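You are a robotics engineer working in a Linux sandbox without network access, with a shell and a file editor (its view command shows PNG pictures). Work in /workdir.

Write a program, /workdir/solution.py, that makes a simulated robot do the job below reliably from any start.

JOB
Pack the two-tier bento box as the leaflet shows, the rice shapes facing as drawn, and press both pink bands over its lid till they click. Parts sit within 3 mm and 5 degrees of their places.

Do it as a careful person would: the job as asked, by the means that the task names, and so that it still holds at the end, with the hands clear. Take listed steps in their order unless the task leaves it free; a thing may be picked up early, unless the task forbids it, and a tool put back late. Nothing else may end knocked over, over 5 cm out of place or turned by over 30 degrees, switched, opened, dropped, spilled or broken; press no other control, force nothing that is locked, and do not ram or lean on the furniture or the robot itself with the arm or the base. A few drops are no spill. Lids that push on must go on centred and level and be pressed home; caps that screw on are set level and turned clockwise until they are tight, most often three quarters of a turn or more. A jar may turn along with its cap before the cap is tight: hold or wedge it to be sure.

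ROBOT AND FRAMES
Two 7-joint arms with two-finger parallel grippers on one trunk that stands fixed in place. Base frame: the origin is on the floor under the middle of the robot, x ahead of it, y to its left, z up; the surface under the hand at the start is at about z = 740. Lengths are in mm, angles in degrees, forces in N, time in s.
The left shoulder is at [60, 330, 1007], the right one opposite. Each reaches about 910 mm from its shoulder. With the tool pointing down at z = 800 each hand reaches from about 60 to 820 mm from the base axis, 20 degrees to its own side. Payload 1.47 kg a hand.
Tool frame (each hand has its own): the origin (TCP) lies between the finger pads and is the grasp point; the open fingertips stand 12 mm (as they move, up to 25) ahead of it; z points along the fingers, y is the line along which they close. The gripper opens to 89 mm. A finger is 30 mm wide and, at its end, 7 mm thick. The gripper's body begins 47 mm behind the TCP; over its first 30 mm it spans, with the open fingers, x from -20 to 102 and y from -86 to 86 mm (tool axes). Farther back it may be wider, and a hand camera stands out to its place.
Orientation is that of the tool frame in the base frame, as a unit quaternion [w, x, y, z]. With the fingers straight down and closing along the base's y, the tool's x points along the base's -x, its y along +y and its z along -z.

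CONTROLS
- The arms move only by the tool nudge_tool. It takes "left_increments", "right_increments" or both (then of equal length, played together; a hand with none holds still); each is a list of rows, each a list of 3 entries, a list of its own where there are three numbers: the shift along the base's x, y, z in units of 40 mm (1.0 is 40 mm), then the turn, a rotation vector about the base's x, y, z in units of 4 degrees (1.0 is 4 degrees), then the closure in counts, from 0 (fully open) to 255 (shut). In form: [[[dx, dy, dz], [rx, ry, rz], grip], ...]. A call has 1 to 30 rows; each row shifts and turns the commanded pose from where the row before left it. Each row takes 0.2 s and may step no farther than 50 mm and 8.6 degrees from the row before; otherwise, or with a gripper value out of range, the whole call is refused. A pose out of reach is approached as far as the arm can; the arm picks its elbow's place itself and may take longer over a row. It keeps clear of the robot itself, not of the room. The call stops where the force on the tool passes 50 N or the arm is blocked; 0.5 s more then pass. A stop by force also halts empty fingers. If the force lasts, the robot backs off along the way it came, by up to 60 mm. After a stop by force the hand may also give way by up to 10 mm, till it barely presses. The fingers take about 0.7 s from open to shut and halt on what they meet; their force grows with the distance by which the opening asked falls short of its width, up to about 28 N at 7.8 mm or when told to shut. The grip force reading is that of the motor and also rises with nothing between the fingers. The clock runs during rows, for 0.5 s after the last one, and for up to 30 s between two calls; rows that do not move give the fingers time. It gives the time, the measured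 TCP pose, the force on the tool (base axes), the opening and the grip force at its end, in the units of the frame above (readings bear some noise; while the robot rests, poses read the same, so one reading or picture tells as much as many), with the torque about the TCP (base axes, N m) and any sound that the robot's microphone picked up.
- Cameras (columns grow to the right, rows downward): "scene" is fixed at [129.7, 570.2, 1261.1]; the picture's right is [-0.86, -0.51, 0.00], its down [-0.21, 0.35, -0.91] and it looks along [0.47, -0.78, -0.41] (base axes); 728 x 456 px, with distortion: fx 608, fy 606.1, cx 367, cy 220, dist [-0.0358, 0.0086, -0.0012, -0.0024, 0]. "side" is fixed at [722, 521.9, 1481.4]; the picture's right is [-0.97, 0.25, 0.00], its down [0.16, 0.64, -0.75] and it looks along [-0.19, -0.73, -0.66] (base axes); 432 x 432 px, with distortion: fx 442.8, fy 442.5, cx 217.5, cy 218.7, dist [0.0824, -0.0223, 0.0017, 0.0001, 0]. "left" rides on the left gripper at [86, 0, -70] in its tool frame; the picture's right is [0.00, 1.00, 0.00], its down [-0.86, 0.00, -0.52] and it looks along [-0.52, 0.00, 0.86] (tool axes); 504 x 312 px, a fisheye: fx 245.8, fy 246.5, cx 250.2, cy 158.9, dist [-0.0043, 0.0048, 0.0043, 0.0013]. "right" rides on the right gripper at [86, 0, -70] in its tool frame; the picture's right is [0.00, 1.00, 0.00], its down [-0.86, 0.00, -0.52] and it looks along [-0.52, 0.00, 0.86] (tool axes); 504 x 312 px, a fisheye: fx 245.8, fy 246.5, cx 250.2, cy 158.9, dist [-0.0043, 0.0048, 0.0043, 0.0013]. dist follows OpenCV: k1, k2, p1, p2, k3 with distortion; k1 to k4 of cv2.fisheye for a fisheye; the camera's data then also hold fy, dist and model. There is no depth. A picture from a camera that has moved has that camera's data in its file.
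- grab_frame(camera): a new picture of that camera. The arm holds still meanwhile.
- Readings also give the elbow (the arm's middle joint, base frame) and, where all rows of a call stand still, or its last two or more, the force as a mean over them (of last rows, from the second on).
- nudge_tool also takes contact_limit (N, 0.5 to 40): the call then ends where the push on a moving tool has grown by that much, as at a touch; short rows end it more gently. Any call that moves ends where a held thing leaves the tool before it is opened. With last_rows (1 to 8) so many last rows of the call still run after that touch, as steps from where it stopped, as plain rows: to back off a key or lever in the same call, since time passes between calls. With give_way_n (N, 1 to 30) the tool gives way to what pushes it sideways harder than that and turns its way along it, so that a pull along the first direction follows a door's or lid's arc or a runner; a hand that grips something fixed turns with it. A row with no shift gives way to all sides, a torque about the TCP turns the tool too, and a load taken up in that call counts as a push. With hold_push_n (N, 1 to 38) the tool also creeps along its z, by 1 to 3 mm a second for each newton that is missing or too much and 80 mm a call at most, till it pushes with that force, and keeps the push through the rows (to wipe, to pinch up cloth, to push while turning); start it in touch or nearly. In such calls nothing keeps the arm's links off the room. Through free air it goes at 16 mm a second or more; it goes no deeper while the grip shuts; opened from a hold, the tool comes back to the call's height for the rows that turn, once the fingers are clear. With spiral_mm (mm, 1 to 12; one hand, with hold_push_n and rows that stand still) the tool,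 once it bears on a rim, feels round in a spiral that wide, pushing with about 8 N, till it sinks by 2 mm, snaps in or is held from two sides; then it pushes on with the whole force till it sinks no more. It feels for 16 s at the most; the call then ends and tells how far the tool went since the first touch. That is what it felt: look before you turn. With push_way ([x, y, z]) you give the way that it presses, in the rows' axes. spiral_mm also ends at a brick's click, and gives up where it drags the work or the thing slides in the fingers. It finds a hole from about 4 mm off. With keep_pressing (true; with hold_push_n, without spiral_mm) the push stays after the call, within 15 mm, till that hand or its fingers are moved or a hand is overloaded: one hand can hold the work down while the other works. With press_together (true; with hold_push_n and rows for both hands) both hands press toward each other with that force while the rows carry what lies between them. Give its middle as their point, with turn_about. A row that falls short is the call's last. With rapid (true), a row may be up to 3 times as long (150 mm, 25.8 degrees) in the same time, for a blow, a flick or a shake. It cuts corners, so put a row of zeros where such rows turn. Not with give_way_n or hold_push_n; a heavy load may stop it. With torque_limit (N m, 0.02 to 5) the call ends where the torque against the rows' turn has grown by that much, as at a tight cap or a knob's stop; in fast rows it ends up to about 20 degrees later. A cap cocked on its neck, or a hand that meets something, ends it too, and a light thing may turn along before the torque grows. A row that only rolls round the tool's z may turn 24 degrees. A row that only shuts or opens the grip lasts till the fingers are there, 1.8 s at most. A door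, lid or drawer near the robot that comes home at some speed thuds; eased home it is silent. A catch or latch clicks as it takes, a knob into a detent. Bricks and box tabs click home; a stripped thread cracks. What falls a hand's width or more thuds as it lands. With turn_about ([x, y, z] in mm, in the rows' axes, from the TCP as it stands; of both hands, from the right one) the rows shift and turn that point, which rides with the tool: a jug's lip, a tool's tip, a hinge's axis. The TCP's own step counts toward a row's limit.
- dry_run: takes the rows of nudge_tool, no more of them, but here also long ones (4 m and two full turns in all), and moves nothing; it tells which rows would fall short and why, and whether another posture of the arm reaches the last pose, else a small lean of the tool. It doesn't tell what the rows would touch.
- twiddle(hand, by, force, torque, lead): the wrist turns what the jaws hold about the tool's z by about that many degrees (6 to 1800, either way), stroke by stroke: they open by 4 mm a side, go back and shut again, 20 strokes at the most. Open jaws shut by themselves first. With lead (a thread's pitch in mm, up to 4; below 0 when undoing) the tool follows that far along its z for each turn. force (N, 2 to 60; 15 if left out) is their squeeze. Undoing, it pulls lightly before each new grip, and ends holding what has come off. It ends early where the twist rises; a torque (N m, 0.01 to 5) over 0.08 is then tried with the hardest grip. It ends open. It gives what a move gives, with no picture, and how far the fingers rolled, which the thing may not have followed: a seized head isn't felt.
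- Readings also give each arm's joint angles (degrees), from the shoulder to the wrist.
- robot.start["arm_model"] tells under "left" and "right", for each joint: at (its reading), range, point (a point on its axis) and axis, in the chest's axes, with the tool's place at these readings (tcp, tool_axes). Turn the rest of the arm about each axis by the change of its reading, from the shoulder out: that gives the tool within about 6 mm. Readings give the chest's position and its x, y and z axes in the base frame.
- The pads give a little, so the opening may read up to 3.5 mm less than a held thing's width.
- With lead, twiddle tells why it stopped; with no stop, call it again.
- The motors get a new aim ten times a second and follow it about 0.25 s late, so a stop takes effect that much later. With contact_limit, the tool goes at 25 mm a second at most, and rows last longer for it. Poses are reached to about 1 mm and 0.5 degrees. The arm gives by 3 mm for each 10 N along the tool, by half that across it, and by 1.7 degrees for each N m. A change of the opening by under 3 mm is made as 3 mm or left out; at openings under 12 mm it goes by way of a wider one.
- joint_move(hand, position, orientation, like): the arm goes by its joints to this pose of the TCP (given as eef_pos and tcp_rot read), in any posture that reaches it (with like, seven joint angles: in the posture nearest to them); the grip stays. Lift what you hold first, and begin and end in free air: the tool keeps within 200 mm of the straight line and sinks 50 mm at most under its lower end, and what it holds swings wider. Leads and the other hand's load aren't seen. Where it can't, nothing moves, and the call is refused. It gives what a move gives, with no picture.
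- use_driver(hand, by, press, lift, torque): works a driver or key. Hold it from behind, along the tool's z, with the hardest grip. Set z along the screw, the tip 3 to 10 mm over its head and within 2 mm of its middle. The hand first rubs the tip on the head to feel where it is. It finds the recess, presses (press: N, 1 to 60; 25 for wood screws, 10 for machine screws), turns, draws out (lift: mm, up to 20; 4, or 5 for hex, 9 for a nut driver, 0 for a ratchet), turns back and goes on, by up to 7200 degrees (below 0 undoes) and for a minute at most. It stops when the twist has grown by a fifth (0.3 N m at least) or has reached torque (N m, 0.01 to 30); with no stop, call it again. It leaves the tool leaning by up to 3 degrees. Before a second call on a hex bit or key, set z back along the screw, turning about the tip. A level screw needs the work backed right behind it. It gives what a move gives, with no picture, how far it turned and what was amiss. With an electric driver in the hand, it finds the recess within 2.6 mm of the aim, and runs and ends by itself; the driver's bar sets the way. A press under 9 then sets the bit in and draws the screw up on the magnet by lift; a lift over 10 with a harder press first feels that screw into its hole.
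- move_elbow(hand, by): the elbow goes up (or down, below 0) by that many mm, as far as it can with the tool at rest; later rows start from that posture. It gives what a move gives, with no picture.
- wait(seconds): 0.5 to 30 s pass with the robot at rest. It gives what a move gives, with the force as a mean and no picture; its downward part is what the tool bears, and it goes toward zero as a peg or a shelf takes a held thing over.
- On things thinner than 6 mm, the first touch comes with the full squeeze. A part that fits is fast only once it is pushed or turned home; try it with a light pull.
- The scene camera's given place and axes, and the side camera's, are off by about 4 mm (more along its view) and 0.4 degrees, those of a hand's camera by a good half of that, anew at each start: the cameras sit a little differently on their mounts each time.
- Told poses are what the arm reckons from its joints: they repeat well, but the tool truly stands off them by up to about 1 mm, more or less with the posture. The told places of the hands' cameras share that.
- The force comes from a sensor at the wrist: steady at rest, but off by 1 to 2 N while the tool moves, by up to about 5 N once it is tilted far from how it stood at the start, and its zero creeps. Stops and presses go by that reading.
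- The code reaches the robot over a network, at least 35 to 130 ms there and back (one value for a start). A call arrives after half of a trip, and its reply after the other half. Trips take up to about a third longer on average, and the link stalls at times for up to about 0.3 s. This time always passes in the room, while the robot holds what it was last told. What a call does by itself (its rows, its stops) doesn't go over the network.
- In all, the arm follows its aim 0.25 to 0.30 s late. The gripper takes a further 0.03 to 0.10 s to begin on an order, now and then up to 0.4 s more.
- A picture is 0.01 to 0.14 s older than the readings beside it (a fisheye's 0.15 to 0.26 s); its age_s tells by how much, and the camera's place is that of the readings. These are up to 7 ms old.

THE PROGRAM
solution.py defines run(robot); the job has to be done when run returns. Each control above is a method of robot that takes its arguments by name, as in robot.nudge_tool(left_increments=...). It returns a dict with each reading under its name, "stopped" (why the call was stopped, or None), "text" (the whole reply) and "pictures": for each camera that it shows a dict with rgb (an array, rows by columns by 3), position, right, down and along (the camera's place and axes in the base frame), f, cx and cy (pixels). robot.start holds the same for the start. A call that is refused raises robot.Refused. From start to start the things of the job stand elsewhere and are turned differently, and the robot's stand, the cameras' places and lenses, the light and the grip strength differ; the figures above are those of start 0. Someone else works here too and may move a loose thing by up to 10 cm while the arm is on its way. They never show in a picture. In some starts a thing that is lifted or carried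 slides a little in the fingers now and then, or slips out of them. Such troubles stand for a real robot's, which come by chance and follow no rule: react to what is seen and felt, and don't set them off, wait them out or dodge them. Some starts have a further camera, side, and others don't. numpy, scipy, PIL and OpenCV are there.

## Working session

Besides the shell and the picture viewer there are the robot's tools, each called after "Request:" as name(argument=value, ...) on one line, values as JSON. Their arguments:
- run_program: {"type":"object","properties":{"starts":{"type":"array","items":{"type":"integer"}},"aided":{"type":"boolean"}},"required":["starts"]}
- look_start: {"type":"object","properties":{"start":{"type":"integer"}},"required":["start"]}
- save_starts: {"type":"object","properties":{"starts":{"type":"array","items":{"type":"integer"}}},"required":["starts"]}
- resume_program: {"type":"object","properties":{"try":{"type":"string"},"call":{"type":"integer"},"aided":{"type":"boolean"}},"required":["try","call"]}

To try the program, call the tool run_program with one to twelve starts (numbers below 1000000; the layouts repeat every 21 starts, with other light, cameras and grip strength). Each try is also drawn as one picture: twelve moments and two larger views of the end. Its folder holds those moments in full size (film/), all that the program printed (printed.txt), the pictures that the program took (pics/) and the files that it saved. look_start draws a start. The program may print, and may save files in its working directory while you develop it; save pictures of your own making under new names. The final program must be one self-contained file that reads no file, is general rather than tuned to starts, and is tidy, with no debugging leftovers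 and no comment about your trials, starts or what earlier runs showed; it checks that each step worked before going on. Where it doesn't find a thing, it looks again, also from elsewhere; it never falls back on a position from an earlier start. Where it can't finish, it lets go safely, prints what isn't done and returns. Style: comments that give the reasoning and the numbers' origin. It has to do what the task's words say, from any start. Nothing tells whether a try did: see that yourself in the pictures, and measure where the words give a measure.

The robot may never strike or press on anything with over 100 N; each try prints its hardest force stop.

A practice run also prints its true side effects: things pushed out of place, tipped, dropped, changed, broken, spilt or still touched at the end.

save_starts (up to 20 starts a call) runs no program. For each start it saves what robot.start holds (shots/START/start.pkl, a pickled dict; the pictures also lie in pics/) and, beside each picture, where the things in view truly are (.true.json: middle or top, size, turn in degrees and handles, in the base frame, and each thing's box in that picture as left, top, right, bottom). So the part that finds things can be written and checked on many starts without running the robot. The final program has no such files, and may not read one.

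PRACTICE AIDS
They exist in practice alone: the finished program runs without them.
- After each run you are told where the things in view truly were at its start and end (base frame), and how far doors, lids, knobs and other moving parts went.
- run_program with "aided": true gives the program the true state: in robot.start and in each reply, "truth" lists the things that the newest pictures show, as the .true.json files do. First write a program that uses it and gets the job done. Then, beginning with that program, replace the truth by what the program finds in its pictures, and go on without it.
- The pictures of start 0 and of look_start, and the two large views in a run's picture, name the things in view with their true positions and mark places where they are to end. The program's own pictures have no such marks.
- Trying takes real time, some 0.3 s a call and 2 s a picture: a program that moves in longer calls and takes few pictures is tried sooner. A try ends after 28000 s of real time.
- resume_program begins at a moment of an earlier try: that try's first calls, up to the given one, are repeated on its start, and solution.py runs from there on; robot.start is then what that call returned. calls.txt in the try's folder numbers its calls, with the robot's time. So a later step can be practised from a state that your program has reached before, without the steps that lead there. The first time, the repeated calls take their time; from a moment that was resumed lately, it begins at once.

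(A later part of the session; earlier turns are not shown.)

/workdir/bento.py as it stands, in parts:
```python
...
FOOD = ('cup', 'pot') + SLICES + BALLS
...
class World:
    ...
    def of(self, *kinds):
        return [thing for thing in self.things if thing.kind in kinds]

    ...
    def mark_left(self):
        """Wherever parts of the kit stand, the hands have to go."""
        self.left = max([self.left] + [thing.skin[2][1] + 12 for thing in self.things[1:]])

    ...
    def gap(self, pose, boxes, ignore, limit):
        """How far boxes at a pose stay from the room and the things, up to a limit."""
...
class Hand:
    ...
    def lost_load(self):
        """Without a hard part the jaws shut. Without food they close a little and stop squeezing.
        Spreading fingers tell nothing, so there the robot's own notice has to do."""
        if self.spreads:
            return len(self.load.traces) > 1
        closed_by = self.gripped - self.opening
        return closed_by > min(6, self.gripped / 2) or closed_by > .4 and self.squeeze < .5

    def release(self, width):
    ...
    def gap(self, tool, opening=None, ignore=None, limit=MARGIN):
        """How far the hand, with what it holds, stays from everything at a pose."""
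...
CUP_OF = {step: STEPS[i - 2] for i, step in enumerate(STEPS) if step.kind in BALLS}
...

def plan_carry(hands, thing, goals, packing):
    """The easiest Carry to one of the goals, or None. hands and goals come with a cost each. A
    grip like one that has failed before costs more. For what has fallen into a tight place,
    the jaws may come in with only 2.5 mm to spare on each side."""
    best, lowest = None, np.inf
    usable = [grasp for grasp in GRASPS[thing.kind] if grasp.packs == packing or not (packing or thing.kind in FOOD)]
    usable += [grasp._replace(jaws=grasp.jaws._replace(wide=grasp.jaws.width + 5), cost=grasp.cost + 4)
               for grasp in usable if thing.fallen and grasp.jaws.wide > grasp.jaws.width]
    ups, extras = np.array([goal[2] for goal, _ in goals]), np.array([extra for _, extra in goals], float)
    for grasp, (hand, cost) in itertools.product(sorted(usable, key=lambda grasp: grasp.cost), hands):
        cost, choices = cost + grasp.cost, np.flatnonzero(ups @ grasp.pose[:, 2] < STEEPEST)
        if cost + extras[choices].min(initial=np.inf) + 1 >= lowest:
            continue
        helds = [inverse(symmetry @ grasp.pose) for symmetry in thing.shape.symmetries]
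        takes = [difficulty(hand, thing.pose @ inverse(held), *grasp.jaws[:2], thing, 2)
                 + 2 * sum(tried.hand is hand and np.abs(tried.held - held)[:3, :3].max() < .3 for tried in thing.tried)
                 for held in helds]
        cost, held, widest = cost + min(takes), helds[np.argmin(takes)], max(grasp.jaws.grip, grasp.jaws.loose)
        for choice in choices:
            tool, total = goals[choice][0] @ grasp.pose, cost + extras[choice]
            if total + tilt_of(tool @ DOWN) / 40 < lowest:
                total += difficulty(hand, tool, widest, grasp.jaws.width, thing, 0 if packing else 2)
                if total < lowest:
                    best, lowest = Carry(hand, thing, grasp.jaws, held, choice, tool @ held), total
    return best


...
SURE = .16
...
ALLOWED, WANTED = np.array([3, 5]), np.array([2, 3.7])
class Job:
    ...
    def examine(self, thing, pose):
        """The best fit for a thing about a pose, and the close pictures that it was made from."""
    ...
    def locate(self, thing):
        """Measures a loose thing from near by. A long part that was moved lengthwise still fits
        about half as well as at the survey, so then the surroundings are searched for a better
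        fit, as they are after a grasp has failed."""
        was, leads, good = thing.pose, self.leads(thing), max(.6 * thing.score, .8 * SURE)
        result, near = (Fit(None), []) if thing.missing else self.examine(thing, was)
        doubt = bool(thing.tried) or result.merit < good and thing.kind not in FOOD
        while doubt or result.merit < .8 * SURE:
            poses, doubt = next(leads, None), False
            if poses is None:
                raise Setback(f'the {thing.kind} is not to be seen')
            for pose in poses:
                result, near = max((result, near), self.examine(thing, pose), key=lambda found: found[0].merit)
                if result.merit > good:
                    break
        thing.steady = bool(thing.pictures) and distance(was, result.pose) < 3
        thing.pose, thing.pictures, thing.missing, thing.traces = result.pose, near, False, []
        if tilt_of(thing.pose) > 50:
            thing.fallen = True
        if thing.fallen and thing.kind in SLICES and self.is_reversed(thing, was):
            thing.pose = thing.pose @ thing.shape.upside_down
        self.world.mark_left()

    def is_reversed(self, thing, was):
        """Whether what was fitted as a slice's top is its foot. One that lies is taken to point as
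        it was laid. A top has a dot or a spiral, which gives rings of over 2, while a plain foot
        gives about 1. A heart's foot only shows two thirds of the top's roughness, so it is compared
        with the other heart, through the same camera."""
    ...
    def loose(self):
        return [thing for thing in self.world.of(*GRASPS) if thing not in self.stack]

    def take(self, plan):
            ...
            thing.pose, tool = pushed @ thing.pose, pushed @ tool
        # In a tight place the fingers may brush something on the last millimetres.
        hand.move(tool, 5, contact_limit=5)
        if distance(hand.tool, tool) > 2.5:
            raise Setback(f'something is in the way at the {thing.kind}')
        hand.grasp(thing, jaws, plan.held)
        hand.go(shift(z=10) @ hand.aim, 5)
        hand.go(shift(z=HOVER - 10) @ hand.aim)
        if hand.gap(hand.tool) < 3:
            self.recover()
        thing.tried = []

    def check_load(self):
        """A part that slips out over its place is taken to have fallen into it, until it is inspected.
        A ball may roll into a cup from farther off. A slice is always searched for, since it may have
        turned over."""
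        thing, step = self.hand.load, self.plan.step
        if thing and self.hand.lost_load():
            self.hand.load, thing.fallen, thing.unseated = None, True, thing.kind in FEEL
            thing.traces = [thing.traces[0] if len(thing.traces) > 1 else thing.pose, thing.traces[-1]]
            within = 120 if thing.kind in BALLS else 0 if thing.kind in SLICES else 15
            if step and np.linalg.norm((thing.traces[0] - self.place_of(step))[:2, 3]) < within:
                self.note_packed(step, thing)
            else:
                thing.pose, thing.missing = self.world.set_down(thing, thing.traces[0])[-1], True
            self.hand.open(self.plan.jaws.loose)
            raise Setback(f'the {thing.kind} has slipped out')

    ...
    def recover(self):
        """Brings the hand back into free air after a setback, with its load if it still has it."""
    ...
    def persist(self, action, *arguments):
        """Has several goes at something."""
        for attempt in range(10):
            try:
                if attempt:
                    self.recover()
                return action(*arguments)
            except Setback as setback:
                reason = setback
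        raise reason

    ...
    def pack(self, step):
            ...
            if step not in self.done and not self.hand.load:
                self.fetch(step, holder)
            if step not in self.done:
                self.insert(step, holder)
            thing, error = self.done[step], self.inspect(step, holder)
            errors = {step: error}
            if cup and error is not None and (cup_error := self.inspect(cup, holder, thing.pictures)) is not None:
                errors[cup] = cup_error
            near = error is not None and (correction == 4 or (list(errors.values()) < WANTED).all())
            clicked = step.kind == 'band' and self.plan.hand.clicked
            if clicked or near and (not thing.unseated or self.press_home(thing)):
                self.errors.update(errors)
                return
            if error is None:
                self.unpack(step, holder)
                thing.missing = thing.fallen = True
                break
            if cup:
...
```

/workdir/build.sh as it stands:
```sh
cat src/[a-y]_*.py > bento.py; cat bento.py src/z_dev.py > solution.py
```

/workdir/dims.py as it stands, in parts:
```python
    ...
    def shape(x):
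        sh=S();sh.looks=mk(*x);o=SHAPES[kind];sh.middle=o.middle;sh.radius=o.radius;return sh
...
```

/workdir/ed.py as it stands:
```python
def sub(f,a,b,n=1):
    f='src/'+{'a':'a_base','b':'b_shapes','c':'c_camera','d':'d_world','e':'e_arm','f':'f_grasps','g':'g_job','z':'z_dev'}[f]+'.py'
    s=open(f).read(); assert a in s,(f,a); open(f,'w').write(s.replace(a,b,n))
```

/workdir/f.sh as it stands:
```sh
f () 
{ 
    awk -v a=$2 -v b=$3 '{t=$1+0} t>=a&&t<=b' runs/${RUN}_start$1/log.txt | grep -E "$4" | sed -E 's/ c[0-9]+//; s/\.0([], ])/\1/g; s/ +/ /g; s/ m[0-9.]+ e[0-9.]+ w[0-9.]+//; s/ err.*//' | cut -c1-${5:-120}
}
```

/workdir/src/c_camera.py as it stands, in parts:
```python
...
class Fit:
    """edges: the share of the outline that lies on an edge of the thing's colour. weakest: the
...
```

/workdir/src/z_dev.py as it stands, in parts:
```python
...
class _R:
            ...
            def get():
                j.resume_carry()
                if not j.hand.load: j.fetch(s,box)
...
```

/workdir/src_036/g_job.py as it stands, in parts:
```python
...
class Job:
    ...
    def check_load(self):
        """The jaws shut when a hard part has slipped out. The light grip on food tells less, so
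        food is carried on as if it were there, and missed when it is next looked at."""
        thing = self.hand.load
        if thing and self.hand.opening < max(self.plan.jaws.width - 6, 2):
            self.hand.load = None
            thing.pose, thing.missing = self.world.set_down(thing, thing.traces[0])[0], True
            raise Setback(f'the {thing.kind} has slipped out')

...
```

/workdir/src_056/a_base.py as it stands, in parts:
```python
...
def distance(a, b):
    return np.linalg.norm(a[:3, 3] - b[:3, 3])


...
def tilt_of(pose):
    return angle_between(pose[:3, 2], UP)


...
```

```bash
cd /workdir && cp -r src src_060 && cat > p39.py <<'E'
from ed import sub
sub('g','''        fit, as they are after a grasp has failed."""
        was, leads, good = thing.pose, self.leads(thing), max(.6 * thing.score, .8 * SURE)
        result, near = (Fit(None), []) if thing.missing else self.examine(thing, was)
        doubt = bool(thing.tried) or result.merit < good and thing.kind not in FOOD
''','''        fit, as they are after a grasp has failed. A band or a divider may have been knocked over."""
        was, missing, fallen = thing.pose, thing.missing, thing.fallen
        leads, good = self.leads(thing), max(.6 * thing.score, .8 * SURE)
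        result, near = (Fit(None), []) if missing else self.examine(thing, was)
        doubt = bool(thing.tried) or result.merit < good and thing.kind not in FOOD
        thing.fallen |= result.merit < good and thing.kind in ('band', 'divider')
''')
sub('g','''        if tilt_of(thing.pose) > 50:
            thing.fallen = True
''','''        thing.fallen = fallen or tilt_of(thing.pose) > 50
''')
sub('g','''            thing.pose = thing.pose @ thing.shape.upside_down
        self.world.mark_left()
''','''            thing.pose = thing.pose @ thing.shape.upside_down
        self.world.mark_left()
        # The bands topple easily when something falls near to them.
        for other in self.loose():
            if missing and other is not thing and other.kind == 'band' and distance(other.pose, was) < 150:
                self.locate(other)
''')
sub('g','''        if hand.gap(hand.tool) < 3:
            self.recover()
        thing.tried = []
''','''        if hand.gap(hand.tool) < 3:
            self.recover()
        self.check_load()
        thing.tried = []
''')
sub('g','''        thing, step = self.hand.load, self.plan.step
        if thing and self.hand.lost_load():
''','''        thing = self.hand.load
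        if thing and self.hand.lost_load():
            step = next((step for step, cup in CUP_OF.items() if step.kind == thing.kind and cup in self.done),
                        self.plan.step)
''')
sub('g','for attempt in range(10):','for attempt in range(14):')
sub('g','''            near = error is not None and (correction == 4 or (list(errors.values()) < WANTED).all())
''','''            # A ball that is lifted out again may end up farther off, so it is left alone for longer.
            wanted = WANTED * (1.2 if cup else 1)
            near = error is not None and (correction == 4 or (list(errors.values()) < wanted).all())
''')
sub('e','''        return closed_by > min(6, self.gripped / 2) or closed_by > .4 and self.squeeze < .5
''','''        return closed_by > min(6, self.gripped / 2) or self.squeeze < (.5 if closed_by > .4 else .3)
''')
sub('f','''def plan_carry(hands''','''def is_like(held, other):
    """Whether two grips come from the same side, to 18 degrees, and close along the same line, to 37."""
    return held[2, :3] @ other[2, :3] > .95 and abs(held[1, :3] @ other[1, :3]) > .8


def plan_carry(hands''')
sub('f','np.abs(tried.held - held)[:3, :3].max() < .3','is_like(tried.held, held)')
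E
python p39.py; sh build.sh; grep -n "fallen" src/*.py | grep -v z_dev | cut -c1-170; grep -n "def tilt_of" -A3 src/a_base.py; grep -n "def angle_between" -A3 src/a_base.py;  grep -n "class Fit" -A22 src/c_camera.py
```

```text
src/b_shapes.py:130:        # Whether it has ever fallen, so that it may be any way up and on top of anything.
src/b_shapes.py:131:        self.fallen = False
src/d_world.py:79:    if not thing.fallen:
src/d_world.py:227:        that may be either of two heights. What has fallen may also rest on other things."""
src/d_world.py:232:        if thing.fallen and thing.kind == 'band':
src/d_world.py:234:        if thing.fallen and (perch := self.perch(thing, carry(pose, thing.shape.skin))) not in rises:
src/d_world.py:284:        roughs = best(standing, 3) + best(lying, 1 + 2 * thing.fallen)
src/d_world.py:290:                starts += self.set_down(thing, shift(*carry(start, 23 * UP)) @ OVER) * thing.fallen
src/d_world.py:292:        if not thing.fallen or self.gap(shift(z=12) @ level.pose, shape.bounds, (thing,), 10) >= 10:
src/d_world.py:298:    def sightings(self, kind, pictures, area, count, fallen=False):
src/d_world.py:302:        floors = [self.ground(grid) if kind in FOOD or fallen and kind == 'divider' else TABLE]
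src/d_world.py:304:        if fallen:
src/d_world.py:309:        for side, floor in itertools.product([None] + list(shape.sides[:fallen and kind not in FOOD]), floors):
src/d_world.py:318:                thing.fallen = fallen
src/d_world.py:341:            return [sighting.pose for sighting in self.sightings(thing.kind, pictures, area, 4, thing.fallen)[:2]]
src/f_grasps.py:213:    grip like one that has failed before costs more. For what has fallen into a tight place,
src/f_grasps.py:218:               for grasp in usable if thing.fallen and grasp.jaws.wide > grasp.jaws.width]
src/g_job.py:142:        was, missing, fallen = thing.pose, thing.missing, thing.fallen
src/g_job.py:146:        thing.fallen |= result.merit < good and thing.kind in ('band', 'divider')
src/g_job.py:157:        thing.fallen = fallen or tilt_of(thing.pose) > 50
src/g_job.py:158:        if thing.fallen and thing.kind in SLICES and self.is_reversed(thing, was):
src/g_job.py:265:        """A part that slips out over its place is taken to have fallen into it, until it is inspected.
src/g_job.py:272:            self.hand.load, thing.fallen, thing.unseated = None, True, thing.kind in FEEL
src/g_job.py:418:                    key=lambda thing: (thing.passed_over, not thing.fallen, distance(thing.pose, holder.pose)))
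src/g_job.py:423:            # What has fallen near to its place only has to be slid there.
src/g_job.py:548:                pose = result.pose if result.merit > (1.2 if thing.fallen else .6) * SURE else None
src/g_job.py:646:                thing.missing = thing.fallen = True
74:def tilt_of(pose):
75-    return angle_between(pose[:3, 2], UP)
76-
77-
62:def angle_between(a, b):
63-    return np.degrees(np.arccos(np.clip(unit(a) @ unit(b), -1, 1)))
64-
65-
282:class Fit:
283-    """edges: the share of the outline that lies on an edge of the thing's colour. weakest: the
284-    same for the sides that fit worst; a box that was moved lengthwise still has its long sides on
285-    edges. contrast: how much more of the colour shows just inside the outline than just outside.
286-    outlined: the share on any sharp edge, which stays under 0.3 by chance and still tells where
287-    glare washes the colour out. strain: how far the pictures disagree, in units of their errors.
288-    count: how many points of the outline were in view."""
289-
290-    def __init__(self, pose, edges=0.0, weakest=0.0, contrast=0.0, outlined=0.0, strain=0.0, count=0):
291-        self.pose, self.edges, self.weakest, self.outlined = pose, edges, weakest, outlined
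292-        self.merit = max(contrast * edges ** .5, .6 * (outlined - .28), 0) / (1 + strain ** 2 / 10)
293-        self.all_round, self.support = weakest > .45 * edges, self.merit * count
294-
295-
296-def fit(thing, start, pictures, others, freedom, reaches=NARROW, anchor=None):
297-    """Moves a pose until the thing's outlines lie on edges. The arm's told pose errs by about
298-    0.5 mm and 0.3 degrees, so the thing may show a little aside in each picture. It may not in
299-    the anchor picture: the pose then holds for the tool as it stood for that one."""
300-    # A cup is modelled as solid, but a ball shows in it.
301-    harmless = ('leaflets', 'tray') + ('cup',) * (thing.kind in BALLS)
302-    others = [o for o in others if o.kind not in harmless and distance(o.pose, start) < o.shape.radius + 220]
303-    slack = [.01 if p is anchor else .5 + .005 * np.linalg.norm(p.eye - start[:3, 3]) for p in pictures]
304-    prior = np.diag(np.r_[freedom, np.repeat(slack, 3)] ** -2.0)
```

```bash
cd /workdir && sed -n 112,150p src/b_shapes.py && cat > p40.py <<'E'
from ed import sub
sub('g',"thing.fallen |= result.merit < good and thing.kind in ('band', 'divider')","""if result.merit < good and thing.kind in ('band', 'divider'):
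            thing.fallen = True""")
sub('g',"thing.fallen = fallen or tilt_of(thing.pose) > 50","thing.fallen = fallen or bool(tilt_of(thing.pose) > 50)")
sub('g','''            # A ball that is lifted out again may end up farther off, so it is left alone for longer.
            wanted = WANTED * (1.2 if cup else 1)
            near = error is not None and (correction == 4 or (list(errors.values()) < wanted).all())
''','''            # Less is asked of a ball, which may end up farther off for being lifted out, and
            # of a part that has often been corrected in vain.
            wanted = WANTED * ((1.2 if cup else 1) + (thing.corrected / 10) ** 2)
            near = error is not None and (list(errors.values()) < wanted).all()
''')
sub('g','''        """Sees to it that a step's part is in its place, correcting it up to four times."""
        (holder,), cup = self.world.of(step.holder), CUP_OF.get(step)
        for correction in range(5):
''','''        """Sees to it that a step's part is in its place."""
        (holder,), cup = self.world.of(step.holder), CUP_OF.get(step)
        for _ in range(5):
''')
sub('g','''                break
            if cup:
''','''                break
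            thing.corrected += 1
            if cup:
''')
E
python p40.py
```

```text
SLICES = ('heart', 'triangle', 'roll', 'fish cake')
FOOD = ('cup', 'pot') + SLICES + BALLS


class Thing:
    def __init__(self, kind, pose):
        self.kind, self.shape, self.pose = kind, SHAPES[kind], pose
        self.score = 0.0
        # Pictures taken since it last moved.
        self.pictures = []
        # The carries that were begun on it where it stands.
        self.tried = []
        # How often no hand could take it.
        self.passed_over = 0
        # Whether it was found in the same place twice running.
        self.steady = False
        # Whether it has gone missing, and the poses at which it may have left the hand.
        self.missing, self.traces = False, []
        # Whether it has ever fallen, so that it may be any way up and on top of anything.
        self.fallen = False
        # Whether it may not be down on its seat.
        self.unseated = False
        # What has been packed into it, by steps.
        self.contents = {}
        self.skinned = None, None

    @property
    def skin(self):
        """Points all over it, and their lowest and highest coordinates."""
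        if self.skinned[0] is not self.pose:
            points = carry(self.pose, self.shape.skin)
            self.skinned = self.pose, (points, points.min(0), points.max(0))
        return self.skinned[1]

    @property
    def middle(self):
        return carry(self.pose, self.shape.middle)
```

```bash
cd /workdir && cat > p41.py <<'E'
from ed import sub
sub('b','''        # How often no hand could take it.
        self.passed_over = 0
''','''        # How often no hand could take it, and how often it was found off its place in the box.
        self.passed_over = self.corrected = 0
''')
sub('g','''        doubtful = [step.kind for step in self.done if step not in self.errors or (self.errors[step] > ALLOWED).any()]
''','''        doubtful = [step.kind for step in self.done
                    if self.errors.get(step) is None or (self.errors[step] > ALLOWED).any()]
''')
E
python p41.py; sh build.sh; cat mkres.py; cat b6.py; python -c "import bento"; grep -n "SETBACK\|FEEL\|LIFT" runs/060_start107/log.txt | cut -c1-110;  RUN=060; . ./f.sh; f 107 1600 1700 "." 130
```

```text
# mkres.py RUN_START pic nsteps body.py -> solution.py that restores the job at that picture and runs body(job)
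import sys,pickle,numpy as np
run,st=sys.argv[1].split('_');n=int(sys.argv[2]);k=int(sys.argv[3])
Fs=pickle.load(open(f'runs/{run}_start{st}/frames.pkl','rb'));F=[f for f in Fs if f['n']==n][0];last={f['side']:f for f in Fs}
D=dict(things=[(a,p.tolist()) for a,p in F['things']],wall=float(F['wall']),left=float(F['left']),mount={s:f['mount'].tolist() for s,f in last.items()},white={s:f['white'].tolist() for s,f in last.items()},side=F['side'],k=k,lens={s:{a:np.array(f[a]).tolist() for a in('f','fy','cx','cy','dist')} for s,f in last.items()})
open('solution.py','w').write(open('bento.py').read()+open('src/z_dev.py').read()+f'''
_D={D!r}
'''+open(sys.argv[4]).read()+'''
def _run(robot):
    robot.start=dict(robot.wait(seconds=.5),pictures={s:dict(l,rgb=np.zeros((312,504,3))) for s,l in _D['lens'].items()})
    j=Job(robot);W=j.world;W.things=[Thing(a,np.array(p)) for a,p in _D['things']];W.wall,W.left,W.floor=_D['wall'],_D['left'],TABLE;W.sill.pose=shift(y=W.wall)
    for h in j.hands:
        h.mount,h.white=np.array(_D['mount'][h.side]),np.array(_D['white'][h.side]);c,w=zip(*COUNTS);h.grip=round(np.interp(h.opening,w,c))
        if h.side==_D['side']: j.hand=h
    j.stack=W.of('box')
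    for s in STEPS[:_D['k']]:
        t=min((t for t in j.loose() if t.kind==s.kind),key=lambda t:distance(t.pose,j.place_of(s)));p=t.pose;j.note_packed(s,t);t.pose=p
    body(j)
''')
def body(j):
    s=STEPS[10];b,=j.world.of('meatball');j.plan=Carry(j.hand,b,Jaws(OPEN,0,0,0));j.hand.aim=j.hand.tool
    b.fallen=True;j.note_packed(s,b)
    for s in STEPS[10:12]: j.persist(j.pack,s)
    j.lift_ball(STEPS[11],j.done[TIER],True);j.persist(j.pack,STEPS[11])
    j.lift_ball(STEPS[11],j.done[TIER],True);j.persist(j.pack,STEPS[11])
188:977s c673 p93  SETBACK the right arm stopped on its way (stopped in row 15 (right h m0.50 e0.65 w0.61
190:980s c676 p93  SETBACK the roll has slipped out m0.50 e0.65 w0.61
233:1204s c819 p120  SETBACK the fish cake has moved m0.00 e0.00 w0.00
281:1442s c983 p145  FEEL tier True | true [339.0, -38.0, 804.0] y90.0 t0 err [0.3 0.4 0.5] dy-0.4
334:1625s c1123 p165  SETBACK the band has slipped out m0.09 e0.21 w0.04
342:1645s c1139 p166  FEEL band True 
1600s p164 hover 510.4,-296.8,739.7 y62 t0 
1602s p164 grip 22 27.8 [ 0.2 0.7 -0.6]
1621s p165 stack 340.8,-37.1,824 y-90.7 t0 | true [340, -38, 843] y89 t0
1621s p165 load 22 28 
1624s p165 .. nudge_tool stopped in row 5 (right hand): the held thing left the tool; the commanded pose is now the measured one [
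1625s p165 SETBACK the band has slipped out
1627s p165 == band (55.3, 0, -74)
1630s p166 stack 340.2,-37,824 y-90.2 t0 | true [340, -38, 843] y89 t0
1630s p166 RESULT band [1.3 0.1] 1.3,0,0 y-0.1 t0 
1633s p166 point band right 0 340,-93.6,874.4 y89.7 t0.0
1637s p166 .. nudge_tool stopped in row 15 (right hand): touch [([340.5, -93.7, 874.8], [-0.3, 0.4, 0.2])]
1642s p166 .. nudge_tool snap [([339.7, -93.9, 873.5], [-1.1, -1.2, 25.3])]
1644s p166 PRESS True [-0.2 -0.1 -0.2][-0. 0. 9.] [ 0.2 0.4 -0.3][-0. -1. 18.] [-0.8 -0.2 -1.3][-1. -1. 25.] [-0.8 -0.2 -1.3][-1. 
1645s p166 FEEL band True 
```

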